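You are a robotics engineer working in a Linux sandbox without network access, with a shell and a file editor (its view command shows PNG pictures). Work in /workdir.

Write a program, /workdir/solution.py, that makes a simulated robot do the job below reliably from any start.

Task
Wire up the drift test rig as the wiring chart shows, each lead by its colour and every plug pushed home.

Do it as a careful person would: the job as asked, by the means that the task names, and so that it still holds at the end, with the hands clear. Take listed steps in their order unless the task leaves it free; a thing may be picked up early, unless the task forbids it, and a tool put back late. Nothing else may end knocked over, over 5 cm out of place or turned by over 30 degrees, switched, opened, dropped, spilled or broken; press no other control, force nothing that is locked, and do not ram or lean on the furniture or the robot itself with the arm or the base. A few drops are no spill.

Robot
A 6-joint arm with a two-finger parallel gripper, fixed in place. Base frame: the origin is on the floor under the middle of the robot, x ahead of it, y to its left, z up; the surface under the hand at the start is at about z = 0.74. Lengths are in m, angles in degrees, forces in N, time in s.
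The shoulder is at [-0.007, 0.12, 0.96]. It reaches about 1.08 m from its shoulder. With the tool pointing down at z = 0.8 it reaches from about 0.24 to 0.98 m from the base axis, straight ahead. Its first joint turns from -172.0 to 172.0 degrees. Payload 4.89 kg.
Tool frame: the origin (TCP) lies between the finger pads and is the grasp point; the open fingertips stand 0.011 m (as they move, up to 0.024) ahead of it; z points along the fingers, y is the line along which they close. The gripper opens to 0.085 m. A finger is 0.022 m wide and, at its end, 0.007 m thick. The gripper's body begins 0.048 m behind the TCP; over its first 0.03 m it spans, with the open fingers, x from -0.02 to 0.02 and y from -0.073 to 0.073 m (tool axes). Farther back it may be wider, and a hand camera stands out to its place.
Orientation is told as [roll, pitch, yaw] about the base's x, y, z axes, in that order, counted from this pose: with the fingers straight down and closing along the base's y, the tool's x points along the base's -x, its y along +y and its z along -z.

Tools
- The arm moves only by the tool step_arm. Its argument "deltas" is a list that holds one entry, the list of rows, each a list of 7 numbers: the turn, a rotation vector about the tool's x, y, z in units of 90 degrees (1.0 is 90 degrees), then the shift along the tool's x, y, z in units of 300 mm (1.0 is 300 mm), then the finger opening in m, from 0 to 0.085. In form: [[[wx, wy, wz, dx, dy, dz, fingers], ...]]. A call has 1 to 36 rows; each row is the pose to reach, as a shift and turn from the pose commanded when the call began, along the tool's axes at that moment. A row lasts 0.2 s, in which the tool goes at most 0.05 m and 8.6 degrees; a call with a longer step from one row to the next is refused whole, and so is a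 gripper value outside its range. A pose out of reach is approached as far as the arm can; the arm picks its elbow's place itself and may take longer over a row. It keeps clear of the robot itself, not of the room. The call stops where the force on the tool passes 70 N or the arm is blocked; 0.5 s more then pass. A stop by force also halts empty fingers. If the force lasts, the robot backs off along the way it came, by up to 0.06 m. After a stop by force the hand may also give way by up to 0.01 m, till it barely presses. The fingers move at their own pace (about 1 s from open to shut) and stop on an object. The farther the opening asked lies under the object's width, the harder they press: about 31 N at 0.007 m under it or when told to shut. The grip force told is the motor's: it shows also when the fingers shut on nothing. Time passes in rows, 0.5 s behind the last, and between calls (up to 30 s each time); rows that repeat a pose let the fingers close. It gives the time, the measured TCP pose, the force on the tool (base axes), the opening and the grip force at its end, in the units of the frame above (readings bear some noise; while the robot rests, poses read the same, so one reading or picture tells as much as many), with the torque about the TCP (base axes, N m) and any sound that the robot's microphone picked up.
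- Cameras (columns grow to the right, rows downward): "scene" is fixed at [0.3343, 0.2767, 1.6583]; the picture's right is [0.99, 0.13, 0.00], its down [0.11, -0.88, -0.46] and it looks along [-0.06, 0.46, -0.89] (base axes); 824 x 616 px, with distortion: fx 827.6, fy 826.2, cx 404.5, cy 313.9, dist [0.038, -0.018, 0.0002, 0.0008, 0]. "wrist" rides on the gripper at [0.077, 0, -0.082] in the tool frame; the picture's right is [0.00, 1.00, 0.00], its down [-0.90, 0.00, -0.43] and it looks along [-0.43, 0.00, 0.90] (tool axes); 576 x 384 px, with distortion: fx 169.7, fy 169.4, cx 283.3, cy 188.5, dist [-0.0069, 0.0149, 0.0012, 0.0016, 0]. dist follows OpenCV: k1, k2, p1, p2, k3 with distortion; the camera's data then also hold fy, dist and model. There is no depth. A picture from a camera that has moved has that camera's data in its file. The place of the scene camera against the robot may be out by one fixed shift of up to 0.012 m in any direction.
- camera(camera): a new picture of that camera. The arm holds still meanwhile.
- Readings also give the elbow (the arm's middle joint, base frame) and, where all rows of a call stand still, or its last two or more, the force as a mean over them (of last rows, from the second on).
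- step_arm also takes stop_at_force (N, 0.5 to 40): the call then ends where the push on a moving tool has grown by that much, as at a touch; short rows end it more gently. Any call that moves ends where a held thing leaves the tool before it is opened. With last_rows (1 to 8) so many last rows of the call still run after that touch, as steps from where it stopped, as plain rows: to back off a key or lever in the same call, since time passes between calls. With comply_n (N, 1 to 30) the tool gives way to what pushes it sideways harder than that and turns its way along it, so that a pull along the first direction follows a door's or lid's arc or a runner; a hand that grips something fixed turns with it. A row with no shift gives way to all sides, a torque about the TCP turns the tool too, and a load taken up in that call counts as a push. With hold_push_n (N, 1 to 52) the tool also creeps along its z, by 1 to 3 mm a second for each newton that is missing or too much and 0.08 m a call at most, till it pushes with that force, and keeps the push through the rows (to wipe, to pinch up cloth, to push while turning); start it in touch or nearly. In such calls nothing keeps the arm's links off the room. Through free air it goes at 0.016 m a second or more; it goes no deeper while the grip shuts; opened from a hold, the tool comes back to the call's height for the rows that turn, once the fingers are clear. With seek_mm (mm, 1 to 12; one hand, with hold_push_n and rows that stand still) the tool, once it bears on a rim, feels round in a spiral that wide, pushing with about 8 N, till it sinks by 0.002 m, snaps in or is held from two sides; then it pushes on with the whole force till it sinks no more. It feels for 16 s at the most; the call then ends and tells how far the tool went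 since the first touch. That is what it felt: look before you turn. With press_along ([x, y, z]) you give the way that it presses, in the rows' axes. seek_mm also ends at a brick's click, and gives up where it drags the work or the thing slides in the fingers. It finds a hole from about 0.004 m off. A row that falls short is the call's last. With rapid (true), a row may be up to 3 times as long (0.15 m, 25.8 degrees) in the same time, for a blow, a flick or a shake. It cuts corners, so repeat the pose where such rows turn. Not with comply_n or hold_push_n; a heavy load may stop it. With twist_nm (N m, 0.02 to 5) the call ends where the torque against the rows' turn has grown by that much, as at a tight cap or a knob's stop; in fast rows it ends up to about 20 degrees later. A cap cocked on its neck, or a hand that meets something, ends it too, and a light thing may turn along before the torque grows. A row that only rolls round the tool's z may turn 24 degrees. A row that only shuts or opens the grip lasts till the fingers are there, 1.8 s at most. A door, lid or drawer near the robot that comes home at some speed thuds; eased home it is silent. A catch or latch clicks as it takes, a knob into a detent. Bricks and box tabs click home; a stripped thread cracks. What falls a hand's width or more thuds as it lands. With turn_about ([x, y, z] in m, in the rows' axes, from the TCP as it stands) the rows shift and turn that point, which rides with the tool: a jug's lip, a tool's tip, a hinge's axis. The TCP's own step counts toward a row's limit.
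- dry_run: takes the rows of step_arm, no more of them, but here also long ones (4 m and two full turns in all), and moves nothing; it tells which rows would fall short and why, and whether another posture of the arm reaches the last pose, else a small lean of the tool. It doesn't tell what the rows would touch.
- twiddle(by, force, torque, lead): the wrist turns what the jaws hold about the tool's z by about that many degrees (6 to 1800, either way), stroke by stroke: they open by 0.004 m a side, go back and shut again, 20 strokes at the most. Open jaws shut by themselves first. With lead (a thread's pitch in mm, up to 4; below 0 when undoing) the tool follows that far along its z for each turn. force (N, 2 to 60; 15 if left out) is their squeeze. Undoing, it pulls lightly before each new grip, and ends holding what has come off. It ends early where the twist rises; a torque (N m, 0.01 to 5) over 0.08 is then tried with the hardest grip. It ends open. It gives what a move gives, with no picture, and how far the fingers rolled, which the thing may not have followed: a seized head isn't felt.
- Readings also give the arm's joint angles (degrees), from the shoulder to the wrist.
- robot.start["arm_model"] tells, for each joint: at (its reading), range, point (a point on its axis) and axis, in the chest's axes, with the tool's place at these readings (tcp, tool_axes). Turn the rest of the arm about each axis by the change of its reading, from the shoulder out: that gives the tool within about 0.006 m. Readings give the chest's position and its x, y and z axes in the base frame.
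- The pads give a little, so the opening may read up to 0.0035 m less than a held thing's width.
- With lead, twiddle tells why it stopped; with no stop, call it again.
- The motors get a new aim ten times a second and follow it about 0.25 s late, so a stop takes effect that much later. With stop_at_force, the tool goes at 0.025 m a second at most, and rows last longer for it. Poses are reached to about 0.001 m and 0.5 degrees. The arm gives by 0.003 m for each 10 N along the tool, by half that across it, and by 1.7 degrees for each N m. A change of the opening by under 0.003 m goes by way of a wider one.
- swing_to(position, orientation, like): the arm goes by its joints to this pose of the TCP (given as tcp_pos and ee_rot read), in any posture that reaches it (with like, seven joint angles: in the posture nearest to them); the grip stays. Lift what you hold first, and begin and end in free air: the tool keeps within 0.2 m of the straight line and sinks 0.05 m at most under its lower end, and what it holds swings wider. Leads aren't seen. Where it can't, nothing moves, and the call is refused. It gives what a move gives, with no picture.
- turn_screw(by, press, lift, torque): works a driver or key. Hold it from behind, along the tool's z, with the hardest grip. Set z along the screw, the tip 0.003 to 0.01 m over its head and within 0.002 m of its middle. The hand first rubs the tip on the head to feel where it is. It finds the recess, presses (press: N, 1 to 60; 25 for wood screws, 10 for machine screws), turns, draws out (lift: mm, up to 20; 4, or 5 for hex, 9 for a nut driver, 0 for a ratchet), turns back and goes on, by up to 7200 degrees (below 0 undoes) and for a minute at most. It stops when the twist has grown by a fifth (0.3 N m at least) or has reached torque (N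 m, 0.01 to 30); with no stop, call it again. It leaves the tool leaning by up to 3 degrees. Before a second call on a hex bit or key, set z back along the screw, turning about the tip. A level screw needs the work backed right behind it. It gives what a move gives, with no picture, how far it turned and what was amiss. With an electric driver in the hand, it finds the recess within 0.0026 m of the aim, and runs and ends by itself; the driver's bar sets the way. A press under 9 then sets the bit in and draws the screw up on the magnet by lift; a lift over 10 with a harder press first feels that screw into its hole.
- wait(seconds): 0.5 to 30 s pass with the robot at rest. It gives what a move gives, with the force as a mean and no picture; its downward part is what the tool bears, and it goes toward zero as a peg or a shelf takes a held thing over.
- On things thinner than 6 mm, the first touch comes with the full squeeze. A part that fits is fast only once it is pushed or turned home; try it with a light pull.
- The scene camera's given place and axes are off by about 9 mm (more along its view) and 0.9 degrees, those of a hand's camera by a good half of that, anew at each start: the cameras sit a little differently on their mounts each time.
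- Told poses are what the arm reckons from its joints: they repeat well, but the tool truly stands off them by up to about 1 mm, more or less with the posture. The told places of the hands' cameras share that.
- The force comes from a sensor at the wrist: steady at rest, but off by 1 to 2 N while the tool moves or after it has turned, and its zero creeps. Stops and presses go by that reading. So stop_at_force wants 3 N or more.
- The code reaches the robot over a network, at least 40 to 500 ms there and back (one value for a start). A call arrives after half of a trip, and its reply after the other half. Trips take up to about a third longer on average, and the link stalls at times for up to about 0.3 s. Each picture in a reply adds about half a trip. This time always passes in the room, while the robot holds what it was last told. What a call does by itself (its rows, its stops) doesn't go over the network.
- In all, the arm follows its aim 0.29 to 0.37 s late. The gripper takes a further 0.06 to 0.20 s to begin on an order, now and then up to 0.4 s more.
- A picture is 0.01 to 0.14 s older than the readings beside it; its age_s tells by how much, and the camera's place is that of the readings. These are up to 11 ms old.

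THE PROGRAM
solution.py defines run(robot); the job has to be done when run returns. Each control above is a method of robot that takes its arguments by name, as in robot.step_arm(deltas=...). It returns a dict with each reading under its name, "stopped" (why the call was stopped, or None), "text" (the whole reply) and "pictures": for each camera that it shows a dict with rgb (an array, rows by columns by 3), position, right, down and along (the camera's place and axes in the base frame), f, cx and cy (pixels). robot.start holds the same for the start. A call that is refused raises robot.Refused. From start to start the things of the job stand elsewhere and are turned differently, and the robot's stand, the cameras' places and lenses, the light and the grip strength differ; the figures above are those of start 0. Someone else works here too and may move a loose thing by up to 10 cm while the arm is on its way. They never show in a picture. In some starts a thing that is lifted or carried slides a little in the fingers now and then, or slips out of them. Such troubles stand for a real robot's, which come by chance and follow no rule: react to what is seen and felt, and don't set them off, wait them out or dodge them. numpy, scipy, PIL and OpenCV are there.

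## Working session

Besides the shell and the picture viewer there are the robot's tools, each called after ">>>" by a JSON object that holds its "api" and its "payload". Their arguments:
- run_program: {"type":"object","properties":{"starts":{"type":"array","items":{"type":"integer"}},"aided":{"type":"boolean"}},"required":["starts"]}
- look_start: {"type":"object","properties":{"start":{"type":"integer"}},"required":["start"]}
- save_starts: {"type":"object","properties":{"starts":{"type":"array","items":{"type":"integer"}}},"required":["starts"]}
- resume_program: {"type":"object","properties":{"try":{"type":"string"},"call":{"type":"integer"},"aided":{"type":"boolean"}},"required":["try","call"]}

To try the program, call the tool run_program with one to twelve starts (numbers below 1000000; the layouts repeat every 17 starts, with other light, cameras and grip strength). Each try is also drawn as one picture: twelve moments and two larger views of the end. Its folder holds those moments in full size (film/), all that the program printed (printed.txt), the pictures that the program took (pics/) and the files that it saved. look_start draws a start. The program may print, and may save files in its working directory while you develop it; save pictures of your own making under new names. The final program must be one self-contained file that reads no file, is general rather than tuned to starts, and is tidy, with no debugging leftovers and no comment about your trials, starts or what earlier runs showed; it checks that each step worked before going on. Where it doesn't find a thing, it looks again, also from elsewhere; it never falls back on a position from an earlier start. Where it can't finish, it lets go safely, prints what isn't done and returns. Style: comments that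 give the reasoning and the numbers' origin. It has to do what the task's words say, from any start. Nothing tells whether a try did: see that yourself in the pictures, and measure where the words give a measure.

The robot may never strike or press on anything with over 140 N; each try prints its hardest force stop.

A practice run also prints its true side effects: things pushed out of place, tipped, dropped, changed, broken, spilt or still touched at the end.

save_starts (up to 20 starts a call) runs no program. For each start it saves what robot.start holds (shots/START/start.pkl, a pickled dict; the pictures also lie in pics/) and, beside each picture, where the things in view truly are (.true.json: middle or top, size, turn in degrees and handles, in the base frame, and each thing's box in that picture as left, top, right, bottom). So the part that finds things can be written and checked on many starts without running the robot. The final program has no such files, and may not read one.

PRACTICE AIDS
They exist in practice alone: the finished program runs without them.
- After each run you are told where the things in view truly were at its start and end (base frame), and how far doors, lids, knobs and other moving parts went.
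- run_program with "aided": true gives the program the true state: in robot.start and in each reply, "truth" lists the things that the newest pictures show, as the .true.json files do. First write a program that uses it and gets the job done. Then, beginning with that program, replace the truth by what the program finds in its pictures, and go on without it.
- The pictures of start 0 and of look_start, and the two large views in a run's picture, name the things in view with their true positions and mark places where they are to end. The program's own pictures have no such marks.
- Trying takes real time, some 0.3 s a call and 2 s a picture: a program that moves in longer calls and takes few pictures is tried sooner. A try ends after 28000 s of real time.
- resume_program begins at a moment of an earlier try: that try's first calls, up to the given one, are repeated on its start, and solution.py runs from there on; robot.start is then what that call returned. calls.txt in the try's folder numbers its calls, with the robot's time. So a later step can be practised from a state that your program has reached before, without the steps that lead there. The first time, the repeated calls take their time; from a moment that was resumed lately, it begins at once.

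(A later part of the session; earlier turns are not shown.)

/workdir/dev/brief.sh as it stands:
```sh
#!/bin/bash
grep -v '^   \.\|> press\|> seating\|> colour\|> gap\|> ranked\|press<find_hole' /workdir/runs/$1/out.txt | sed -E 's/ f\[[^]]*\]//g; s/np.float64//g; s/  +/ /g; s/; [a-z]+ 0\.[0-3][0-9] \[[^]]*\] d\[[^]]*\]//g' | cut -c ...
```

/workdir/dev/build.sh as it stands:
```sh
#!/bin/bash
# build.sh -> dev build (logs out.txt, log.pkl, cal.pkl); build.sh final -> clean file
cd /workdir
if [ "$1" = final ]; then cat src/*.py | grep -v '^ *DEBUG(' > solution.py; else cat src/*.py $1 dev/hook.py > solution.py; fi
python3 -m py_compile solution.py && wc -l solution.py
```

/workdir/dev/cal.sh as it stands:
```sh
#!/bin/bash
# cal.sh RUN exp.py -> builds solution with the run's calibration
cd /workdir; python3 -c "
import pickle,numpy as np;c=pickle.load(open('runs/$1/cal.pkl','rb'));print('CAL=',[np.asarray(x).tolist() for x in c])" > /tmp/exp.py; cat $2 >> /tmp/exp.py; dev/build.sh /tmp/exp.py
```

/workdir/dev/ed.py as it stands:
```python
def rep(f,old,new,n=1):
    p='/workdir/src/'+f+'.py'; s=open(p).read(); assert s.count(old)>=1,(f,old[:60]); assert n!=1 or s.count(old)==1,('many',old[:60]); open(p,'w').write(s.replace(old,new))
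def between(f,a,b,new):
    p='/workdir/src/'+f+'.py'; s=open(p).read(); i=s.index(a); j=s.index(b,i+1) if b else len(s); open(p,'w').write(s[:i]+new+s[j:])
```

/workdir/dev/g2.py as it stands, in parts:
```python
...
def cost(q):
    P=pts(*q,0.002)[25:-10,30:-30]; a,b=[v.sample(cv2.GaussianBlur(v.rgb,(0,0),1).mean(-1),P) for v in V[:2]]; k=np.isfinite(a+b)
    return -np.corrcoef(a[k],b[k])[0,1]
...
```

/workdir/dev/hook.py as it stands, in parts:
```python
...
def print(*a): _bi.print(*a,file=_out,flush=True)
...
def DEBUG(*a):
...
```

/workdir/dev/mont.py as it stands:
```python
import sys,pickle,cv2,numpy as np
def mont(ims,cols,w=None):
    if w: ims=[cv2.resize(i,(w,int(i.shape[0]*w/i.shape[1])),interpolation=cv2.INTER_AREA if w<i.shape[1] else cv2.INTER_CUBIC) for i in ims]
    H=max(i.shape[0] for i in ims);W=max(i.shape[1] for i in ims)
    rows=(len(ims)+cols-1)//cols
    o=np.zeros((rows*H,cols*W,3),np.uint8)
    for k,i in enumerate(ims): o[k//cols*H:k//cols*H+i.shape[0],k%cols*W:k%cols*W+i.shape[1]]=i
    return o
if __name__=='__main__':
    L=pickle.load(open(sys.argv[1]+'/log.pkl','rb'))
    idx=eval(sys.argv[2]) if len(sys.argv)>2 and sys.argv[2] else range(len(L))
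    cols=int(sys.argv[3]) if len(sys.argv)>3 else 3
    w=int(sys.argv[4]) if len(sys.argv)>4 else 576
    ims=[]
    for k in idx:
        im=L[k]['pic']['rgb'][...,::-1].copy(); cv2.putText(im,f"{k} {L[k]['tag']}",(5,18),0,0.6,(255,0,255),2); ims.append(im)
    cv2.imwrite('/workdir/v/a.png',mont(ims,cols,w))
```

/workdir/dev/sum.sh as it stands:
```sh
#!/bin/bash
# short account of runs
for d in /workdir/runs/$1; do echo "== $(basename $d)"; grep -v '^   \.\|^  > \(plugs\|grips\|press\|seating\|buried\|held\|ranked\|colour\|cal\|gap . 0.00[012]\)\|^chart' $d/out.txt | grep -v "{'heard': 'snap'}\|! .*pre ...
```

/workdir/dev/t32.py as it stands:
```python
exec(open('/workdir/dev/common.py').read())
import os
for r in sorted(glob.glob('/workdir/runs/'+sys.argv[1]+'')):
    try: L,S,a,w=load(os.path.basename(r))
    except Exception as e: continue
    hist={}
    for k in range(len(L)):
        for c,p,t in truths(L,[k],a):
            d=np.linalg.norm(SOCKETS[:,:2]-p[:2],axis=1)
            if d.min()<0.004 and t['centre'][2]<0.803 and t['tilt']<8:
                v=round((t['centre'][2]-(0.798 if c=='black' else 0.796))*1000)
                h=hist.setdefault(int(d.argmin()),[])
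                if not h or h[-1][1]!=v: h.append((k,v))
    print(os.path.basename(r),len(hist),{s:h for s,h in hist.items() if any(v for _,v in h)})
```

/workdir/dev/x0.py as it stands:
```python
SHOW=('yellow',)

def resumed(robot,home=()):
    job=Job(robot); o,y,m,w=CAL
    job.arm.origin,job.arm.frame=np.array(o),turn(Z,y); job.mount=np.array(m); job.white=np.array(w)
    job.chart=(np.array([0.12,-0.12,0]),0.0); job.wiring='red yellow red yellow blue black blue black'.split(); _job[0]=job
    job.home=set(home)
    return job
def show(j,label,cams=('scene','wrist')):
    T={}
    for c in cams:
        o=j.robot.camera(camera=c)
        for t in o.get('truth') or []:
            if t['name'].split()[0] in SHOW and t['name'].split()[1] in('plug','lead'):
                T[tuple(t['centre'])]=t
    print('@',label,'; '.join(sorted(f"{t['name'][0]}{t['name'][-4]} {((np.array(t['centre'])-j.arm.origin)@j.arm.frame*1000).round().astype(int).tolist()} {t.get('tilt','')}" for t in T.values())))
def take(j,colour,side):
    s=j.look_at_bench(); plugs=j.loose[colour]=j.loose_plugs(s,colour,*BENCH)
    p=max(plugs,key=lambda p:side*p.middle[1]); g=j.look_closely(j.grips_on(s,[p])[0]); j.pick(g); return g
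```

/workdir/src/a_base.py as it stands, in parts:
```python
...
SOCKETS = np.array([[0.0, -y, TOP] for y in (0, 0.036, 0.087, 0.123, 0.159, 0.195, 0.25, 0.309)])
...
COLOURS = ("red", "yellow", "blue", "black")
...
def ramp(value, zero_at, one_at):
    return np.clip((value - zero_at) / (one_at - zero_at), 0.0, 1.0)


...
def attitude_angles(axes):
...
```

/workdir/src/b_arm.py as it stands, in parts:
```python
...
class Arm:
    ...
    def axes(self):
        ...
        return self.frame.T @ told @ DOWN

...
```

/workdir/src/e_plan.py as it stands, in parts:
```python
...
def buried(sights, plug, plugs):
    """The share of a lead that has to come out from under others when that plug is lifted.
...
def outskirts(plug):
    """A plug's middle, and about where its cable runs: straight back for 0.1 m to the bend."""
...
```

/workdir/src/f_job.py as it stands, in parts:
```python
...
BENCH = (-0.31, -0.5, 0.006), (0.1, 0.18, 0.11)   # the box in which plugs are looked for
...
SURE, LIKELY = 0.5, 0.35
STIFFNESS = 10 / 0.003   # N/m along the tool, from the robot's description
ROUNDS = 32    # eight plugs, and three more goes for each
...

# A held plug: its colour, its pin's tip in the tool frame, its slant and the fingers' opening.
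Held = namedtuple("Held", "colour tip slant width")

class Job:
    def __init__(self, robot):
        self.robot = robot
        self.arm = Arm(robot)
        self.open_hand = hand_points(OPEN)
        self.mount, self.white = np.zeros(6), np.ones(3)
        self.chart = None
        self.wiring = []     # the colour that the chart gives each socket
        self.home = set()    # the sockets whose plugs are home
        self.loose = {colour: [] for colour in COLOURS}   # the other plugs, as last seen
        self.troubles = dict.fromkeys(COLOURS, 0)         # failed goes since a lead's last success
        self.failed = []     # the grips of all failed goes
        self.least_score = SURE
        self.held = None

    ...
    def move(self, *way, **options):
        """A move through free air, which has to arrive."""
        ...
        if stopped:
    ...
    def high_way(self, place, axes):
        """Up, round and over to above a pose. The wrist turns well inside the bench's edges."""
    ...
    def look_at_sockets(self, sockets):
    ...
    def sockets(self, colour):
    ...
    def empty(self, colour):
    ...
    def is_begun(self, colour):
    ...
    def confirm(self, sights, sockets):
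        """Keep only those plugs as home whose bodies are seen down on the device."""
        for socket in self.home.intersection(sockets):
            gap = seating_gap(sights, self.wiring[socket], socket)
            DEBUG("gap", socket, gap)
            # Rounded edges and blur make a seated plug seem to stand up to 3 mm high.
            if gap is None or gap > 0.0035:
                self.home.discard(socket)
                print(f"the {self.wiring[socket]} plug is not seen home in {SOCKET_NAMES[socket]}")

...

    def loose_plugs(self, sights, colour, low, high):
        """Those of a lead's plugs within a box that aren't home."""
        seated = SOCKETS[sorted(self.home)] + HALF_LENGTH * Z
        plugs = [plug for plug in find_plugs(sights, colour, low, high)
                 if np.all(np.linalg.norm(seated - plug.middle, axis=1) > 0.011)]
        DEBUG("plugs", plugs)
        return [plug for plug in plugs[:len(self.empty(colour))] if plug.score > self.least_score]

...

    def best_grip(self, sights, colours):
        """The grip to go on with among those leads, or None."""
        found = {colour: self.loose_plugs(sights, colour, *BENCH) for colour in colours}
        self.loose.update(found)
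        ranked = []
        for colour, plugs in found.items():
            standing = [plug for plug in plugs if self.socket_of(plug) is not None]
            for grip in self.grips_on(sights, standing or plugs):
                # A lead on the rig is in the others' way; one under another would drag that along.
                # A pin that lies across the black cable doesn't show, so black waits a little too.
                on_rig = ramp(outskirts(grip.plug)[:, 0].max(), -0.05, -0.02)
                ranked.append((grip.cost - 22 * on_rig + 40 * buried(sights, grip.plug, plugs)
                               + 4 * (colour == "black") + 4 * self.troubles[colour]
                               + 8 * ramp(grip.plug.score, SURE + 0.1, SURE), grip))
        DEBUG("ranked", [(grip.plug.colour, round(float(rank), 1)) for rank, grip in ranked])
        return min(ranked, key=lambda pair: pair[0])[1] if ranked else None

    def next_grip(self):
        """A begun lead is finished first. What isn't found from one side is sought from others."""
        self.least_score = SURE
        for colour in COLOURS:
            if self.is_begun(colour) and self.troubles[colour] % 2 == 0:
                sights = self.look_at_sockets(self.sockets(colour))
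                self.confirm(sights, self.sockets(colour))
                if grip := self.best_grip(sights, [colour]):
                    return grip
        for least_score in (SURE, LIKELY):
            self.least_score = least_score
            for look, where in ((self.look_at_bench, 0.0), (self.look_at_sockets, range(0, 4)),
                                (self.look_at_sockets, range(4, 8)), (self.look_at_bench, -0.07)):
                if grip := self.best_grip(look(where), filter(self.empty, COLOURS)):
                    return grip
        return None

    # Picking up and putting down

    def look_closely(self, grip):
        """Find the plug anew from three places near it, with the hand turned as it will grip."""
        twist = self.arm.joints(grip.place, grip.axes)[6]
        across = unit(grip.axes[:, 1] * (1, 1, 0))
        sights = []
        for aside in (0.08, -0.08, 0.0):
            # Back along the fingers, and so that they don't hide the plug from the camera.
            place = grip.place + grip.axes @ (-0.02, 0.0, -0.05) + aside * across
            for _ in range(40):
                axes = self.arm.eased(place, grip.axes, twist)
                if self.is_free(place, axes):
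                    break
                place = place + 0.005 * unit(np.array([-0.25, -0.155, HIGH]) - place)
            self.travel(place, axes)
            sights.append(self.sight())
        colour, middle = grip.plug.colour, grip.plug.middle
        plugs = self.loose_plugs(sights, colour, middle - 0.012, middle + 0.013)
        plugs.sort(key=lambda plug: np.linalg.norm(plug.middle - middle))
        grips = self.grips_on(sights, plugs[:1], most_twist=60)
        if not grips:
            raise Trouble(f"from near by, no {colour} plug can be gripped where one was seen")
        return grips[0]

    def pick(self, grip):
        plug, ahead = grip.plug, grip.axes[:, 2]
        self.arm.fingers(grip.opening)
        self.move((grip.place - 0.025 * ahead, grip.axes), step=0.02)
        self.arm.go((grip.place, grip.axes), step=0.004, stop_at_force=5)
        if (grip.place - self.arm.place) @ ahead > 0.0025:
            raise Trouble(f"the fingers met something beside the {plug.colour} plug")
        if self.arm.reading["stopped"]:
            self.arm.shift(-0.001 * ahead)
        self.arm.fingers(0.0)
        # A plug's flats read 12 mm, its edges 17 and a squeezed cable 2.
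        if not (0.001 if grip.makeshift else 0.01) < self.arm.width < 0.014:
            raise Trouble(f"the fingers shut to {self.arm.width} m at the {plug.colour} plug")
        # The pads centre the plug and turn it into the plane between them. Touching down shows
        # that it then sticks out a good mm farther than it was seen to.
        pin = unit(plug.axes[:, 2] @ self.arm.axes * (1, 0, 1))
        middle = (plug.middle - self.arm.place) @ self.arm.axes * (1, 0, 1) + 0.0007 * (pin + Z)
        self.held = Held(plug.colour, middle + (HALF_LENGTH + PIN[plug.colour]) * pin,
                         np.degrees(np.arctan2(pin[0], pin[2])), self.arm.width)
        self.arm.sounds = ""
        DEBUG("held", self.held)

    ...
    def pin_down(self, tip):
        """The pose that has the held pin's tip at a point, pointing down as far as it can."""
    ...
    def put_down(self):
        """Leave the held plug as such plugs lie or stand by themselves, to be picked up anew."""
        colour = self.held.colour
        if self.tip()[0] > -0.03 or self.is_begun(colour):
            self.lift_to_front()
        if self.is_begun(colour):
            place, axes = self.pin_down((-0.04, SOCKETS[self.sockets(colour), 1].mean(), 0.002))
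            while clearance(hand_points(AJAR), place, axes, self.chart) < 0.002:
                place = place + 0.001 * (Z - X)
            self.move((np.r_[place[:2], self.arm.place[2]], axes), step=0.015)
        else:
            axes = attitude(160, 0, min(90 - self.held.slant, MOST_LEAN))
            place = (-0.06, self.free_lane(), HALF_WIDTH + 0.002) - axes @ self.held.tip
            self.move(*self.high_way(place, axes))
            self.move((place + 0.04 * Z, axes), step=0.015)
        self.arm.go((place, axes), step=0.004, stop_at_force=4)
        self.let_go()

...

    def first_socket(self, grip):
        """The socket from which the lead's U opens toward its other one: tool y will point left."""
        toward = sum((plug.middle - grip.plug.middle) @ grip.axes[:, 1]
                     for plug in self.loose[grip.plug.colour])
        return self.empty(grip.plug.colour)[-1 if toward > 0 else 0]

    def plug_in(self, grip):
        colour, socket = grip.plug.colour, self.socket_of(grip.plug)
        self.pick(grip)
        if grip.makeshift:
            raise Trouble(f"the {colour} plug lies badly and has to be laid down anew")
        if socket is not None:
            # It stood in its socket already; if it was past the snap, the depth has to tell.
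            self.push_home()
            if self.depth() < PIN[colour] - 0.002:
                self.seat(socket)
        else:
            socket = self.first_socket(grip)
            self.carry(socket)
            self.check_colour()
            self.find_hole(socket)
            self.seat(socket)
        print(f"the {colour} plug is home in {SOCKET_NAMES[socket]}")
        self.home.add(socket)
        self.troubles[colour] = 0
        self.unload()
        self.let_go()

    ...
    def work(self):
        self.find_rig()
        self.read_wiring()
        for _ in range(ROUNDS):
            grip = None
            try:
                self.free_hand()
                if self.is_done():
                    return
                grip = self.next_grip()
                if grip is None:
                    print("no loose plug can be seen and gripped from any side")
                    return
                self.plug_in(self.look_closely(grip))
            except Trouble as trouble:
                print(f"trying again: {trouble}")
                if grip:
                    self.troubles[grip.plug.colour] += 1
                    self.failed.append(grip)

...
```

```bash
cd /workdir; dev/sum.sh '021*' 110 | sed -E 's/ hov[0-9C]+; //g; s/OK ([a-z]+) [^;]*;/+\1/g' | grep -v "has left the fingers\|bad<move\|^real" | sed 's/trying again: //; s/INJECT/I/' | tr '\n' '|' | sed 's/|==/\n==/g'; sed -i 's#runs/01\[01346\]_\*#runs/'"'+sys.argv[1]+'"'#' dev/t32.py; python3 dev/t32.py '021*'
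```

```text
== 021_start112|I slip yellow first [ -80. -213.  183.]|I slip red first [ -98. -116.  168.]|I slide black -20 [0.0032 0.     0.    ]||the black plug does not find the hole of PS 5 V|+black +black +red +red |from near by, no yellow plug can be gripped where one was seen|+blue +blue |the yellow plug lies badly and has to be laid down anew|  ! #352 put_down<free_hand F[0.8, 0.0, 0.6] w0.0022 the force on the tool changed by as much as was ask ||the yellow plug does not find the hole of L 2|  ! #416 put_down<free_hand F[0.3, -0.7, 2.1] w0.0118 the force on the tool changed by as much as was ask |from near by, no yellow plug can be gripped where one was seen||the yellow plug does not snap into L 2|  ! #469 put_down<free_hand F[-0.2, -0.2, -0.7] w0.0118 the force on the tool changed by as much as was ask |from near by, no yellow plug can be gripped where one was seen|from near by, no yellow plug can be gripped where one was seen|from near by, no yellow plug can be gripped where one was seen|+yellow +yellow |done: all eight plugs are home, as the chart shows
== 021_start113|the fingers shut to 0.0036 m at the yellow plug|I slide blue 8 [ 0.0003 -0.     -0.001 ]|+blue +blue |I slip red first [-113.  -65.  164.]|I slip red first [-121. -106.  190.]|+yellow +yellow +red +red +black +black |done: all eight plugs are home, as the chart shows
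== 021_start114|I slip red first [-94. -69. 172.]|+yellow +yellow |I slide blue -12 [-0.0014  0.      0.0001]||the blue plug does not find the hole of L 3|I slip black first [ -98. -204.  168.]|the black plug lies badly and has to be laid down anew|+black +black +blue +blue |no loose plug can be seen and gripped from any side|not done: no plug is home in X, L 1
== 021_start115|+red +red +yellow +yellow +blue +blue +black +black |done: all eight plugs are home, as the chart shows
== 021_start116|I slip blue first [ -92. -241.  164.]|+blue |I slide blue -10 [ 0.0027 -0.      0.004 ]||the blue plug does not snap into L 3|I slip red first [ -72. -115.  185.]|+blue +yellow +yellow +red +red |the black plug does not find the hole of L 5 V|  ! #347 put_down<free_hand F[0.8, 0.0, 1.4] w0.012 the force on the tool changed by as much as was ask |+black +black |done: all eight plugs are home, as the chart shows
== 021_start117|+red |I slip red begun [-39. -51.  38.]|I slide yellow -18 [ 0.0021  0.     -0.0031]|+yellow |I slip yellow begun [-40. -90.  58.]|+blue +blue |the red plug lies badly and has to be laid down anew|  ! #246 pick<plug_in F[-0.1, 0.2, 0.0] w0.0179 guard |the red plug lies badly and has to be laid down anew|+yellow +black +black |the red plug lies badly and has to be laid down anew|+red gap1=0.0035; |the yellow plug is not seen home in Y|+yellow |done: all eight plugs are home, as the chart shows
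== 021_start119|I slip yellow first [ -65. -124.   79.]|I slip black first [ -93. -255.  170.]|+black |I slip black begun [ -40. -155.   59.]|+black +blue +blue +red +red |the yellow plug lies badly and has to be laid down anew|+yellow +yellow |done: all eight plugs are home, as the chart shows
== 021_start121|+red +red +yellow +yellow +blue +blue +black +black |done: all eight plugs are home, as the chart shows
== 021_start123|I slip red first [ -92. -113.  176.]|+yellow |I slide yellow -6 [-0.0003  0.     -0.0015]|+yellow |I slip black first [ -90. -196.  170.]|+red +red |the blue plug does not snap into L 3|  ! #245 put_down<free_hand F[0.9, 1.0, 1.9] w0.0122 guard |+blue +blue |the black plug does not find the hole of PS 5 V|+black +black |done: all eight plugs are home, as the chart shows
== 021_start128|+red +red +yellow +yellow |I slip blue first [-81. -78. 181.]|I slip black first [ -65. -196.   80.]|  ! #210 pick<plug_in F[0.4, -0.1, -0.3] w0.0237 guard |the fingers met something beside the black plug|the fingers shut to 0.0 m at the black plug|from near by, no black plug can be gripped where one was seen|the blue plug lies badly and has to be laid down anew|+blue +blue |  ! #347 pick<plug_in F[-2.8, -2.5, 8.2] w0.0244 guard |the fingers met something beside the black plug|+black |from near by, no black plug can be gripped where one was seen|from near by, no black plug can be gripped where one was seen|  ! #430 pick<plug_in F[-0.1, 2.2, 7.5] w0.0248 guard |the fingers met something beside the black plug|from near by, no black plug can be gripped where one was seen|the fingers shut to 0.0166 m at the black plug|from near by, no black plug can be gripped where one was seen|from near by, no black plug can be gripped where one was seen|from near by, no black plug can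 be gripped where one was seen|the black plug lies badly and has to be laid down anew|I slip black begun [ -40. -309.   59.]|+black |done: all eight plugs are home, as the chart shows|021_start112 8 {}
021_start113 8 {}
021_start114 6 {}
021_start115 8 {}
021_start116 8 {}
021_start117 8 {6: [(42, -1), (84, 0)], 1: [(70, 2), (92, 3), (108, 0)]}
021_start119 8 {}
021_start121 8 {}
021_start123 8 {}
021_start128 8 {}
```

```bash
cd /workdir && grep -n "pop" runs/021*/out.txt | cut -c1-100; grep -n "gap\|is home\|trying\|INJ\|pic \(69\|70\|91\|92\) " runs/021_start117/out.txt | sed -E 's/  +/ /g; s/(0\.00[0-9][0-9])[0-9]*/\1/' | cut -c1-70 | tr '\n' '|'; echo; for r in runs/015* runs/016* runs/021*; do echo -n "$(basename $r): "; grep "> gap" $r/out.txt | tail -8 | awk '{printf "%s=%.1f ",$3,$4*1000}'; echo; done
```

```text
62:the red plug is home in logger 1|75: > gap 2 0.0010 |94:INJECT slip red begun [-39. -51. 38.]|96:trying again: the red plug has left the fingers|129:INJECT slide yellow -18 [ 0.0021 0. -0.0031]|183:the yellow plug is home in logger 2|197: > gap 3 0.0008 |216:INJECT slip yellow begun [-40. -90. 58.]|218:trying again: the yellow plug has left the fingers|265:the blue plug is home in trigger jig OUT|278: > gap 6 0.0023 |308:the blue plug is home in logger 3|342:trying again: the red plug lies badly and has to be laid down anew|355: > gap 2 0.0009 |373:trying again: the red plug lies badly and has to be laid down anew|409: . #274 pic 69 wrist sight<check_colour<plug_in<work|420:the yellow plug is home in stick jig Y|428: . #287 pic 70 wrist sight<look_from<look_at_bench<next_grip<work|467:the black plug is home in logger 5 V|481: > gap 5 0.0006 |511:the black plug is home in power supply 5 V|534: . #362 pic 91 wrist sight<look_closely<work|542:trying again: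 the red plug lies badly and has to be laid down anew|549: . #373 pic 92 wrist sight<look_from<look_at_sockets<next_grip<wor|555: > gap 2 0.0013 |616:the red plug is home in stick jig X|630: > gap 0 0.0023 |632: > gap 1 0.0035 |635: > gap 2 0.0014 |637: > gap 3 0.0013 |645: > gap 3 0.0008 |668:the yellow plug is home in stick jig Y|682: > gap 0 0.0018 |684: > gap 1 0.0003 |686: > gap 2 0.0013 |688: > gap 3 0.001 |696: > gap 4 0.0013 |698: > gap 5 0.0006 |700: > gap 6 0.0023 |702: > gap 7 0.0010 |
015_start100: 0=1.9 1=0.9 2=1.6 3=1.6 4=1.6 5=1.0 6=2.1 7=1.3 
015_start101: 0=2.1 1=1.5 2=1.6 3=1.4 4=1.2 5=0.7 6=1.6 7=1.1 
015_start102: 0=1.6 1=1.3 2=1.1 3=0.8 4=1.3 5=1.3 6=1.8 7=0.5 
015_start103: 0=2.0 1=1.4 2=1.5 3=1.3 4=1.6 5=1.5 6=2.1 7=0.5 
015_start104: 0=1.6 1=1.6 2=1.7 3=1.5 4=1.5 5=0.7 6=2.3 7=1.1 
015_start105: 0=1.7 1=1.6 2=1.3 3=1.4 4=1.3 5=0.7 6=2.0 7=0.9 
015_start106: 0=1.5 1=1.3 2=1.4 3=1.1 4=1.4 5=1.5 6=2.0 7=0.7 
015_start107: 0=2.0 1=1.2 2=1.4 3=1.4 4=1.5 5=1.2 6=1.9 7=1.0 
015_start108: 0=1.8 1=1.3 2=1.3 3=1.2 4=1.4 5=0.4 6=1.8 7=0.9 
015_start109: 0=2.2 1=1.1 2=1.1 3=1.3 4=1.8 5=1.5 6=1.8 7=0.7 
015_start110: 0=2.0 1=1.5 2=1.7 3=1.5 4=2.0 5=0.6 6=2.4 7=0.8 
015_start111: 0=2.0 1=1.4 2=1.0 3=1.2 4=1.5 5=0.6 6=2.4 7=1.1 
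016_start100: 0=2.4 1=1.2 2=1.2 3=1.3 4=1.5 5=0.8 6=1.9 7=1.0 
016_start107: 0=2.1 1=1.1 2=1.4 3=1.3 4=1.5 5=1.0 6=1.9 7=0.8 
016_start108: 0=2.1 1=1.6 2=1.6 3=1.7 4=1.6 5=0.6 6=2.1 7=0.8 
021_start112: 0=2.4 1=1.2 2=1.4 3=1.4 4=1.6 5=0.9 6=2.1 7=0.6 
021_start113: 0=1.9 1=1.1 2=1.2 3=1.0 4=1.3 5=0.3 6=2.0 7=0.6 
021_start114: 1=1.3 5=0.4 4=1.7 
021_start115: 0=1.8 1=1.6 2=1.7 3=1.3 4=1.8 5=0.6 6=2.8 7=1.1 
021_start116: 0=1.9 1=1.5 2=1.5 3=1.4 4=1.7 5=0.6 6=2.3 7=0.8 
021_start117: 0=1.8 1=0.3 2=1.3 3=1.0 4=1.3 5=0.6 6=2.3 7=1.1 
021_start119: 0=2.7 1=1.1 2=1.5 3=1.5 4=1.8 5=0.3 6=2.3 7=0.2 
021_start121: 0=1.7 1=1.2 2=1.1 3=1.1 4=1.1 5=0.9 6=1.9 7=0.8 
021_start123: 0=1.7 1=1.4 2=1.5 3=1.2 4=1.8 5=1.1 6=1.7 7=0.8 
021_start128: 0=2.1 1=1.4 2=1.1 3=1.4 4=1.4 5=1.3 6=2.2 7=0.4 
```

```bash
cd /workdir && sed -n '398,428p' runs/021_start117/out.txt | sed -E 's/  +/ /g; s/step<//; s/np.float64//g; s/<plug_in.work//' | cut -c1-175; sed -n '656,669p' runs/021_start117/out.txt | sed -E 's/  +/ /g; s/step<//; s/np.float64//g' | cut -c1-175; python3 dev/mont.py runs/021_start117 "[68,69,70,92]" 2 700
```

```text
 . #266 t=463.6 move<travel<look_closely<work [0.4195, 0.7839, 0.8385] [-14.6, -30.6, 54.6] F [-0.6, 0.5, 0.4] w 0.0853 0.0 q7 6.2 
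 . #267 pic 68 wrist sight<look_closely<work
 > plugs [yellow 0.63 [-30.2 -79.4 25.3] d[-0.28 -0.21 -0.94] f[-0.1 -0.97 0.24]] 
 > grips [cost 12.3 at -15 op 0.024 att [ 7. -5. -37.]] 
 . #268 t=468.5 fingers<pick [0.4194, 0.7837, 0.8383] [-14.6, -30.6, 54.6] F [-0.9, 0.4, 0.3] w 0.0244 0.0 q7 6.2 
 . #269 t=469.6 move<pick [0.4258, 0.7676, 0.8058] [-5.9, -36.8, 56.2] F [-0.8, 0.3, 0.2] w 0.0244 0.1 q7 0.9 
 . #270 t=471.8 pick [0.4358, 0.7783, 0.7862] [-6.3, -37.1, 55.9] F [0.5, -0.5, -0.1] w 0.0244 0.1 q7 1.1 
 . #271 t=473.4 fingers<pick [0.4357, 0.7782, 0.786] [-6.3, -37.1, 55.9] F [0.1, -0.5, 0.1] w 0.012 38.4 q7 1.1 
 > held Held(colour='yellow', tip=array([0.0197, 0. , 0.0432]), slant=(55.144562311578085), width=0.012) true-belief [-2.9 0.2 0.9] tilt 17
 . #272 t=475.1 move<lift_to_front<carry<_faulty_carry [0.4267, 0.7653, 0.8383] [0.4, -54.8, 45.0] F [0.3, -0.6, -0.6] w 0.012 38.7 q7 7.7 
 . #273 t=477.3 move<carry<_faulty_carry<plug_in [0.4216, 0.8262, 0.8391] [-0.2, -55.4, 45.0] F [-0.1, -0.5, -0.2] w 0.012 39.1 q7 9.5 
 . #274 pic 69 wrist sight<check_colour
 > colour {'red': (0.0), 'yellow': (0.8678454042727417), 'blue': (0.0), 'black': (0.0)} 
 . #275 t=478.3 move<find_hole [0.4217, 0.8261, 0.839] [-0.2, -55.4, 45.0] F [-0.3, -0.8, -0.6] w 0.012 39.1 q7 9.5 
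 . #276 t=480.1 find_hole [0.4219, 0.826, 0.8298] [0.2, -55.0, 45.2] F [0.2, -0.4, 0.3] w 0.012 38.8 q7 9.4 
 > hover [-0.0001 -0. 0.0034] [-0.1416 -0.4242 0.3 ] true-belief [-2.9 1.2 -0.4] tilt 1
 . #277 t=483.7 press<find_hole<plug_in [0.4226, 0.8258, 0.8182] [0.1, -55.7, 45.2] F [2.5, 1.5, 6.7] w 0.012 38.8 q7 9.2 
 > press [ 0.0007 -0.0367 -0.0079] [ 2.8281 -0.7082 6.7 ] true-belief [-2.7 1.1 -0.1] tilt 2
 ! #278 t=487.0 press<push_home<seat [0.4221, 0.8257, 0.8139] [0.3, -56.6, 45.0] F [0.5, -1.5, 23.6] w 0.012 39.0 q7 9.1 {'heard': 'snap'}
 > press [ 0.0009 -0.0364 -0.0118] [-0.7077 -1.4139 23.6 ] true-belief [-2.6 0.8 0.8] tilt 3
 . #279 t=489.0 press<push_home<seat [0.4219, 0.8255, 0.8137] [0.4, -57.1, 44.9] F [-0.3, -2.3, 29.3] w 0.012 39.0 q7 9.1 
 > press [ 0.001 -0.0363 -0.0118] [-1.839 -1.4135 29.3 ] true-belief [-3.2 0.1 0.8] tilt 3
the yellow plug is home in stick jig Y
 . #280 t=490.2 unload [0.4222, 0.8259, 0.814] [0.2, -56.2, 45.1] F [1.1, 0.0, 16.0] w 0.012 38.8 q7 9.2 
 . #281 t=491.3 unload [0.4224, 0.8261, 0.8144] [0.2, -55.7, 45.2] F [1.4, 0.8, 8.5] w 0.012 38.4 q7 9.2 
 . #282 t=492.5 unload [0.4225, 0.8264, 0.8146] [0.1, -55.4, 45.2] F [1.1, 0.9, 5.0] w 0.012 38.7 q7 9.3 
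 . #283 t=493.6 unload [0.4227, 0.8265, 0.8148] [0.1, -55.1, 45.3] F [0.8, 0.9, 1.0] w 0.012 39.1 q7 9.3 
 . #284 t=495.0 fingers<let_go [0.4216, 0.8259, 0.8147] [0.1, -55.1, 45.3] F [-0.1, 0.2, -0.4] w 0.0239 0.0 q7 9.3 
 . #285 t=496.7 let_go [0.388, 0.7915, 0.8488] [0.1, -55.1, 45.3] F [-0.5, 0.4, -0.7] w 0.0239 0.0 q7 10.0 
 . #286 t=499.3 move<travel<look_from<look_at_bench [0.3703, 0.7979, 0.8921] [0.1, 5.1, 45.2] F [0.1, 0.3, 0.1] w 0.0853 0.0 q7 14.1 
 . #287 pic 70 wrist sight<look_from<look_at_bench<next_grip<work
 > grips [cost 2.0 at -15 op 0.024 att [ 3. -1. -55.]] 
 . #442 t=745.5 fingers<pick<plug_in<work [0.4064, 0.8004, 0.873] [-1.7, -43.1, 45.8] F [0.1, 0.3, -0.1] w 0.0239 0.1 q7 11.4 
 . #443 t=746.9 move<pick<plug_in<work [0.4118, 0.8151, 0.8294] [-1.2, -54.5, 48.7] F [0.3, 0.0, 0.0] w 0.0239 0.0 q7 7.3 
 . #444 t=749.0 pick<plug_in<work [0.4273, 0.8309, 0.8152] [-1.6, -54.9, 49.0] F [0.1, 0.3, 0.1] w 0.0239 0.0 q7 6.8 
 . #445 t=750.4 fingers<pick<plug_in<work [0.4273, 0.8309, 0.8152] [-1.6, -54.9, 49.0] F [0.4, -0.1, -0.2] w 0.012 38.8 q7 6.8 
 > held Held(colour='yellow', tip=array([0.0226, 0. , 0.0391]), slant=(55.30621531331257), width=0.012) true-belief [-3.1 0.4 1.3] tilt 1
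 . #446 t=753.6 press<push_home<plug_in [0.4271, 0.8304, 0.8111] [-1.4, -55.8, 48.8] F [-0.7, -1.7, 13.4] w 0.012 39.0 q7 6.8 
 > press [ 0.0022 -0.0365 -0.015 ] [-1.6973 -0.7064 13.4 ] true-belief [-4.3 0.5 2.1] tilt 1
 . #447 t=755.5 press<push_home<plug_in [0.427, 0.8303, 0.811] [-1.3, -56.0, 48.4] F [-0.6, -5.1, 21.4] w 0.012 38.7 q7 7.0 
 > press [ 0.0022 -0.0365 -0.015 ] [-4.0318 -3.1804 21.4 ] true-belief [-4.2 0.6 1.1] tilt 0
 . #448 t=757.1 press<push_home<plug_in [0.4269, 0.8301, 0.8109] [-1.1, -56.4, 48.3] F [-1.0, -3.1, 28.1] w 0.012 38.6 q7 6.9 
 > press [ 0.0023 -0.0365 -0.015 ] [-2.8997 -1.4838 28.1 ] true-belief [-4.1 0.6 1. ] tilt 1
the yellow plug is home in stick jig Y
 . #449 t=758.2 unload<plug_in<work [0.4271, 0.8305, 0.8111] [-1.3, -55.6, 48.5] F [0.6, -3.0, 14.4] w 0.012 39.0 q7 7.0 
```

View /workdir/v/a.png

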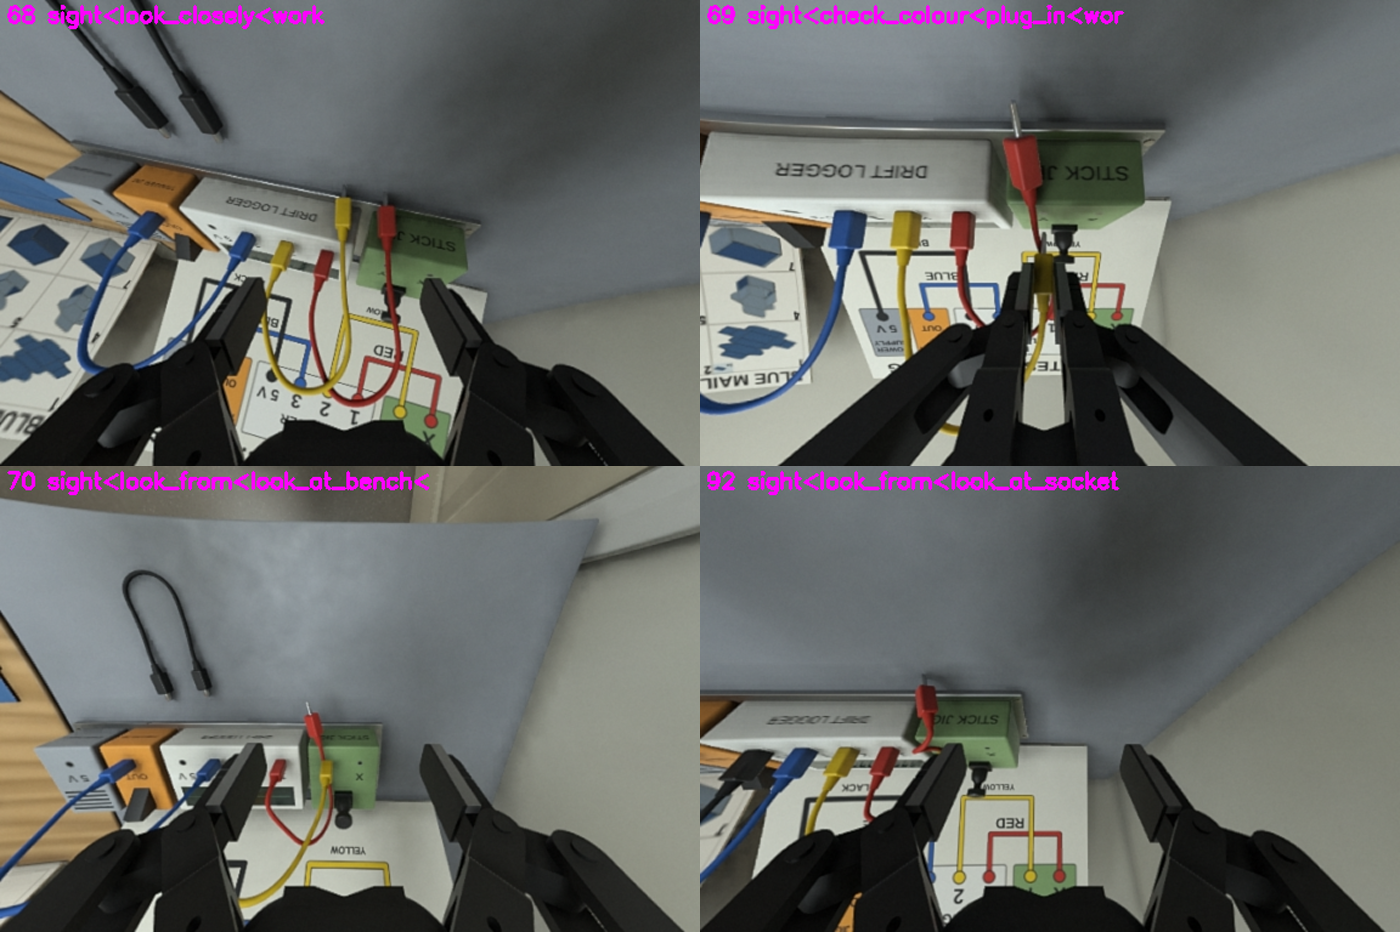

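```bash
cd /workdir && python3 - <<'E'
import re,glob,numpy as np
for pat in ('015','021'):
  R=[]
  for f in sorted(glob.glob(f'runs/{pat}_*/out.txt')):
    T=open(f).read().split('\n')
    for i,l in enumerate(T):
        if 'is home in' in l and 'no plug' not in l:
            v=[float(x) for x in re.findall(r'-?\d+\.\d*',T[i-1])[:6]]
            R.append((round((0.0095 if 'black' in l else 0.014)*1000+v[2]*1000,1),v[5]))
  print(pat,sorted(r[0] for r in R)); print(np.percentile([r[1] for r in R],[0,10,50,90,100]))
E
```

```text
015 [-1.9, -1.8, -1.6, -1.5, -1.4, -1.3, -1.3, -1.1, -1.1, -1.0, -1.0, -1.0, -0.9, -0.9, -0.9, -0.8, -0.8, -0.8, -0.8, -0.7, -0.7, -0.7, -0.7, -0.6, -0.6, -0.5, -0.5, -0.5, -0.5, -0.5, -0.4, -0.4, -0.4, -0.4, -0.4, -0.3, -0.3, -0.3, -0.3, -0.3, -0.3, -0.3, -0.2, -0.2, -0.2, -0.2, -0.2, -0.2, -0.2, -0.2, -0.1, -0.1, -0.1, -0.1, -0.1, 0.0, 0.0, 0.0, 0.0, 0.0, 0.0, 0.0, 0.1, 0.1, 0.1, 0.1, 0.1, 0.1, 0.1, 0.2, 0.2, 0.3, 0.3, 0.3, 0.4, 0.4, 0.4, 0.5, 0.5, 0.5, 0.6, 0.7, 0.8, 0.8, 0.8, 0.9, 0.9, 1.1, 1.1, 1.1, 1.2, 1.2, 1.3, 1.4, 1.7, 1.9]
[18.  19.  20.3 21.5 23.6]
021 [-3.1, -2.8, -2.7, -1.9, -1.8, -1.7, -1.5, -1.3, -1.3, -1.2, -1.2, -1.2, -1.1, -1.0, -0.9, -0.9, -0.9, -0.8, -0.8, -0.8, -0.7, -0.7, -0.6, -0.6, -0.6, -0.6, -0.5, -0.5, -0.5, -0.5, -0.5, -0.5, -0.4, -0.4, -0.4, -0.4, -0.4, -0.4, -0.3, -0.3, -0.3, -0.3, -0.2, -0.2, -0.1, -0.1, -0.1, 0.0, 0.0, 0.0, 0.0, 0.1, 0.2, 0.2, 0.3, 0.4, 0.4, 0.4, 0.4, 0.5, 0.5, 0.5, 0.5, 0.6, 0.6, 0.6, 0.6, 0.7, 0.7, 0.7, 0.7, 0.8, 0.8, 1.1, 1.2, 1.3, 1.4, 1.8, 2.2]
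[25.1 25.5 27.2 29.3 32.1]
```

```bash
cd /workdir && (sed -n '94,118p;216,240p' runs/021_start117/out.txt) | grep -v '^   \.' | sed -E 's/ f\[[^]]*\]//g; s/np.float64//g; s/  +/ /g; s/; [a-z]+ 0\.[0-2][0-9] \[[^]]*\] d\[[^]]*\]//g' | grep -v 'plugs .\(blue\|black\)' | cut -c1-150; echo; dev/brief.sh 021_start112 | grep -B4 "from near by" | grep -v '^--' | cut -c1-140 | tail -22
```

```text
INJECT slip red begun [-39. -51. 38.]
trying again: the red plug has left the fingers
 > plugs [red 0.79 [-30.6 -46.8 23.9] d[-0.28 -0.23 -0.93]] 
 > plugs [yellow 0.73 [ -90.3 -318. 5.4] d[0.96 0.28 0.01]; yellow 0.69 [-104. -273.8 5.6] d[ 0.96 0.28 -0. ]] 
 > grips [cost 7.6 at -16 op 0.024 att [ -3. -15. -33.]] 
 > grips [cost 8.6 at -17 op 0.018 att [-169. -0. 50.]; cost 0.4 at -17 op 0.024 att [-164. -0. 50.]] 
 > grips [cost 0.4 at -17 op 0.024 att [162. 0. 50.]; cost 0.4 at -17 op 0.024 att [163. 0. 50.]] 
 > grips [cost 1.8 at -16 op 0.024 att [-169. -0. 42.]; cost 1.8 at -16 op 0.024 att [-169. -0. 42.]] 
 > ranked [('red', 1.6); ('yellow', 8.6); ('yellow', 0.4); ('blue', 0.4); ('blue', 0.4); ('black', 5.8); ('black', 5.8)] 
INJECT slip yellow begun [-40. -90. 58.]
trying again: the yellow plug has left the fingers
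 > plugs [red 0.79 [-31.4 -47. 23.7] d[-0.31 -0.23 -0.92]] 
 > plugs [yellow 0.71 [-31.4 -78.2 24.9] d[-0.29 -0.21 -0.93]] 
 > grips [cost 9.5 at -15 op 0.024 att [ -4. -15. -38.]] 
 > grips [cost 10.8 at -16 op 0.018 att [ 2. -12. -31.]] 
 > grips [cost 0.4 at -17 op 0.024 att [163. 0. 50.]; cost 0.4 at -17 op 0.024 att [163. 0. 50.]] 
 > grips [cost 1.4 at -17 op 0.024 att [-169. -0. 50.]; cost 1.4 at -17 op 0.024 att [-169. -0. 50.]] 
 > ranked [('red', 3.5); ('yellow', 4.8); ('blue', 0.4); ('blue', 0.4); ('black', 5.4); ('black', 5.4)] 

 > grips [] 
trying again: from near by, no yellow plug can be gripped where one was seen
 > plugs [yellow 0.57 [-82. -69. 17.3] d[ 0.83 -0.3 -0.47]; yellow 0.50 [-85.3 -66.5 7. ] d[ 0.95 -0.27 0.16]] 
 > grips [cost 1.1 at -18 op 0.024 att [167. 14. 36.]] 
 > plugs [yellow 0.48 [-88.4 -62.8 11.8] d[ 0.73 -0.57 0.37]] 
 > grips [] 
trying again: from near by, no yellow plug can be gripped where one was seen
 > plugs [yellow 0.55 [-93.6 -74.5 12.4] d[ 0.81 -0.31 -0.5 ]; yellow 0.50 [-81.7 -64.9 4.2] d[ 0.98 -0.19 0.09]] 
 > grips [cost 6.9 at -17 op 0.024 att [135. -35. 12.]; cost 20.5 at -17 op 0.024 att [169. 0. 55.]] 
 > plugs [yellow 0.39 [-88.7 -71.9 11.6] d[ 0.52 -0.85 -0.05]] 
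 > grips [] 
trying again: from near by, no yellow plug can be gripped where one was seen
 > plugs [yellow 0.53 [-78.2 -63.3 6.3] d[ 0.84 -0.54 0.07]; yellow 0.53 [-88. -73.7 12.1] d[ 0.56 -0.65 -0.5 ]] 
 > grips [cost 29.5 at -17 op 0.024 att [147. 0. 54.]; cost 7.3 at -18 op 0.018 att [ 87. -37. 7.]] 
 > plugs [yellow 0.49 [-89. -72.5 13.9] d[ 0.57 -0.66 -0.49]; yellow 0.46 [-78.6 -63.5 6.9] d[ 0.84 -0.54 0.08]] 
 > grips [] 
trying again: from near by, no yellow plug can be gripped where one was seen
 > plugs [yellow 0.50 [-87.8 -72.9 9.4] d[ 0.56 -0.74 -0.38]; yellow 0.46 [-80.2 -65. 3.5] d[ 0.82 -0.57 -0.01]; yellow 0.41 [-96.1 -55.6 8.
 > grips [cost 15.5 at -18 op 0.024 att [123. -8. 35.]] 
 > plugs [yellow 0.47 [-89. -72.6 13.6] d[ 0.54 -0.74 -0.4 ]; yellow 0.40 [-89.4 -61.3 15.3] d[ 0.63 -0.59 0.5 ]] 
 > grips [] 
trying again: from near by, no yellow plug can be gripped where one was seen
```

```bash
cd /workdir && cat > /tmp/e5.py <<'E'
exec(open('/workdir/dev/ed.py').read())
rep('f_job','''        self.least_score = SURE
        self.held''','''        self.pushes = [0] * len(SOCKETS)   # how often a plug was pushed home in each socket
        self.held''')
rep('f_job','''        self.least_score = SURE
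''','')
rep('f_job','if plug.score > self.least_score]','if plug.score > least_score]')
rep('f_job','def loose_plugs(self, sights, colour, low, high):','def loose_plugs(self, sights, colour, low, high, least_score):')
rep('f_job','def best_grip(self, sights, colours):','def best_grip(self, sights, colours, least_score):')
rep('f_job','''        found = {colour: self.loose_plugs(sights, colour, *BENCH) for colour in colours}
''','''        found = {colour: self.loose_plugs(sights, colour, *BENCH, least_score)
                 for colour in colours}
''')
rep('f_job','middle - 0.012, middle + 0.013)','middle - 0.012, middle + 0.013, LIKELY)')
between('f_job','    def next_grip(self):','    # Picking up and putting down','''    def next_grip(self):
        """A begun lead is finished first. What isn't found from one side is sought from others."""
        for colour in filter(self.is_begun, COLOURS):
            if self.troubles[colour] % 3 < 2:   # after two failures, other views get a turn
                sights = self.look_at_sockets(self.sockets(colour))
                self.confirm(sights, self.sockets(colour))
                if grip := self.best_grip(sights, [colour], SURE):
                    return grip
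        for least_score in (SURE, LIKELY):
            for look, where in ((self.look_at_bench, 0.0), (self.look_at_sockets, range(0, 4)),
                                (self.look_at_sockets, range(4, 8)), (self.look_at_bench, -0.07)):
                if grip := self.best_grip(look(where), filter(self.empty, COLOURS), least_score):
                    return grip
        return None

''')
between('f_job','                # A lead on the rig is in','        DEBUG("ranked"','''                ranked.append((grip.cost + self.reluctance(sights, grip.plug), grip))
''')
rep('f_job','''    def best_grip(self''','''    def reluctance(self, sights, plug):
        """What speaks against taking this plug next, on the scale of a grip's cost."""
        # A lead on the rig is in the others' way; one under another would drag that along.
        # A pin that lies across the black cable doesn't show, so black waits a little too.
        on_rig = self.is_begun(plug.colour) or ramp(outskirts(plug)[:, 0].max(), -0.05, -0.02)
        return (40 * buried(sights, plug, self.loose[plug.colour]) - 22 * on_rig
                + 4 * (plug.colour == "black") + 4 * self.troubles[plug.colour]
                + 8 * ramp(plug.score, SURE + 0.1, SURE))

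    def best_grip(self''')
rep('f_job','''            # Rounded edges and blur make a seated plug seem to stand up to 3 mm high.
            if gap is None or gap > 0.0035:
''','''            # A doubt of 1 mm is worth one more push, but not an endless row of them.
            if gap is None or gap > SEEMING_GAPS[socket] + 0.001 * min(self.pushes[socket], 2):
''')
rep('f_job','''STIFFNESS = 10''','''# Rounded edges and blur against its device make a seated plug seem to stand so high, +- 0.3 mm.
SEEMING_GAPS = (0.0019, 0.0013, 0.0013, 0.0013, 0.0015, 0.0008, 0.0021, 0.0008)
STIFFNESS = 10''')
rep('f_job','''        self.home.add(socket)
''','''        self.home.add(socket)
        self.pushes[socket] += 1
''')
rep('f_job','''# A held plug: its colour, its pin's tip in the tool frame, its slant and the fingers' opening.
Held = namedtuple("Held", "colour tip slant width")''','''# A held plug: its colour, its pin's tip in the tool frame, its slant, the fingers' opening on it,
# and to which side along the tool's y (1 or -1) the lead's other plug lay.
Held = namedtuple("Held", "colour tip slant width side")''')
rep('f_job','''        self.held = Held(plug.colour''','''        side = np.sign(sum((other.middle - plug.middle) @ grip.axes[:, 1]
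                           for other in self.loose[plug.colour]))
        self.held = Held(plug.colour''')
rep('f_job','pin[2])), self.arm.width)','pin[2])), self.arm.width, side)')
between('f_job','    def first_socket(self, grip):','    def plug_in(','')
rep('f_job','''            socket = self.first_socket(grip)
''','''            # The lead's U has to open toward its other socket; the tool's y will point left.
            socket = self.empty(colour)[-1 if self.held.side > 0 else 0]
''')
rep('f_job','''            self.move((place + 0.04 * Z, axes), step=0.015)
''','''            # The other plug lands first; coming down slantwise keeps this one off it.
            self.move((place + 0.05 * Z + 0.03 * self.held.side * axes[:, 1], axes), step=0.015)
''')
E
python3 /tmp/e5.py; sed -i 's/j.loose_plugs(s,colour,\*BENCH)/j.loose_plugs(s,colour,*BENCH,SURE)/' dev/x0.py; grep -n "read_wiring" runs/016_start100/out.txt | tail -1 | cut -c1-80
cat dev/x0.py > dev/x22.py; cat >> dev/x22.py <<'E'
SHOW=('red',)
def run(robot):
    j=resumed(robot); a=j.arm
    take(j,'red',1)
    before=j.pin_down(SOCKETS[0]+(-0.065,0,0.034))
    rows=a.rows(j.high_way(*before),0.035,7.0)
    for k in range(0,len(rows),4):
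        j.move(*rows[k:k+4]); show(j,f'{k} tcp {(a.place*1000).round()} {attitude_angles(a.axes).round()}',('wrist','scene'))
    j.put_down(); show(j,'down',('wrist',))
E
dev/cal.sh 016_start100 dev/x22.py
```

```text
13:   . #12 pic 5 wrist sight<read_wiring<work
1405 solution.py
```

>>> {"api": "resume_program", "payload": {"try": "016_start100", "call": 12, "aided": true}}

```text
start 100: the program ran to its end; ended at 95 s after 51 calls; force stops 0; side effects: none; picture: runs/022_start100/film.png
truly, at the start (base frame, m): red lead middle [0.367, 0.706, 0.743]; red plug middle [0.419, 0.76, 0.746], turned -62.0 degrees; red plug middle [0.441, 0.719, 0.746], turned -62.0 degrees; yellow lead middle [0.521, 0.53, 0.743]; yellow plug middle [0.534, 0.604, 0.746], turned -27.0 degrees; yellow plug middle [0.574, 0.583, 0.746], turned -27.0 degrees; blue lead middle [0.259, 0.732, 0.743]; blue plug middle [0.312, 0.785, 0.746], turned -63.0 degrees; blue plug middle [0.333, 0.744, 0.746], turned -63.0 degrees; black lead middle [0.456, 0.613, 0.743]; black plug middle [0.481, 0.681, 0.746], turned -39.0 degrees; black plug middle [0.517, 0.652, 0.746], turned -39.0 degrees; blue mailer left inner wall middle [0.641, 0.498, 0.741], turned to -0.0 degrees (shut 90.0, open 0.0); blue mailer left front ear middle [0.647, 0.372, 0.741], turned to -0.0 degrees (shut 90.0, open 0.0)
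truly, at the end (base frame, m): red lead middle [0.359, 0.7, 0.743]; red plug middle [0.405, 0.759, 0.746], turned -61.0 degrees; red plug middle [0.438, 0.707, 0.746], turned -67.0 degrees; yellow lead middle [0.521, 0.53, 0.743]; yellow plug middle [0.534, 0.604, 0.746], turned -27.0 degrees; yellow plug middle [0.574, 0.583, 0.746], turned -27.0 degrees; blue lead middle [0.259, 0.732, 0.743]; blue plug middle [0.312, 0.785, 0.746], turned -63.0 degrees; blue plug middle [0.333, 0.744, 0.746], turned -63.0 degrees; black lead middle [0.456, 0.613, 0.743]; black plug middle [0.481, 0.681, 0.746], turned -39.0 degrees; black plug middle [0.517, 0.652, 0.746], turned -39.0 degrees; wiring chart middle [0.619, 0.936, 0.873], turned -46.0 degrees; blue mailer left inner wall middle [0.641, 0.498, 0.741], turned to -0.0 degrees (shut 90.0, open 0.0); blue mailer left wall top middle [0.668, 0.472, 0.741], turned to -0.0 degrees (shut 90.0, open 0.0); door lever middle [-0.024, 0.785, 1.021], turned to -0.0 degrees (shut 0.0, open 40.0)
truly, parts that move: blue mailer left inner wall turns from 90 (shut) to 0 (open) degrees: -0 at the start, -0 to -0 on the way, -0 at the end; blue mailer left front ear turns from 90 (shut) to 0 (open) degrees: -0 at the start, -0 to -0 on the way, -0 at the end; blue mailer left wall top turns from 90 (shut) to 0 (open) degrees: -0 at the start, -0 to -0 on the way, -0 at the end; blue mailer left outer wall turns from 90 (shut) to 0 (open) degrees: -0 at the start, -0 to -0 on the way, -0 at the end; door lever turns from 0 (shut) to 40 (open) degrees: -0 at the start, -0 to -0 on the way, -0 at the end; blue mailer left back ear turns from 90 (shut) to 0 (open) degrees: 0 at the start, 0 to 0 on the way, 0 at the end
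```

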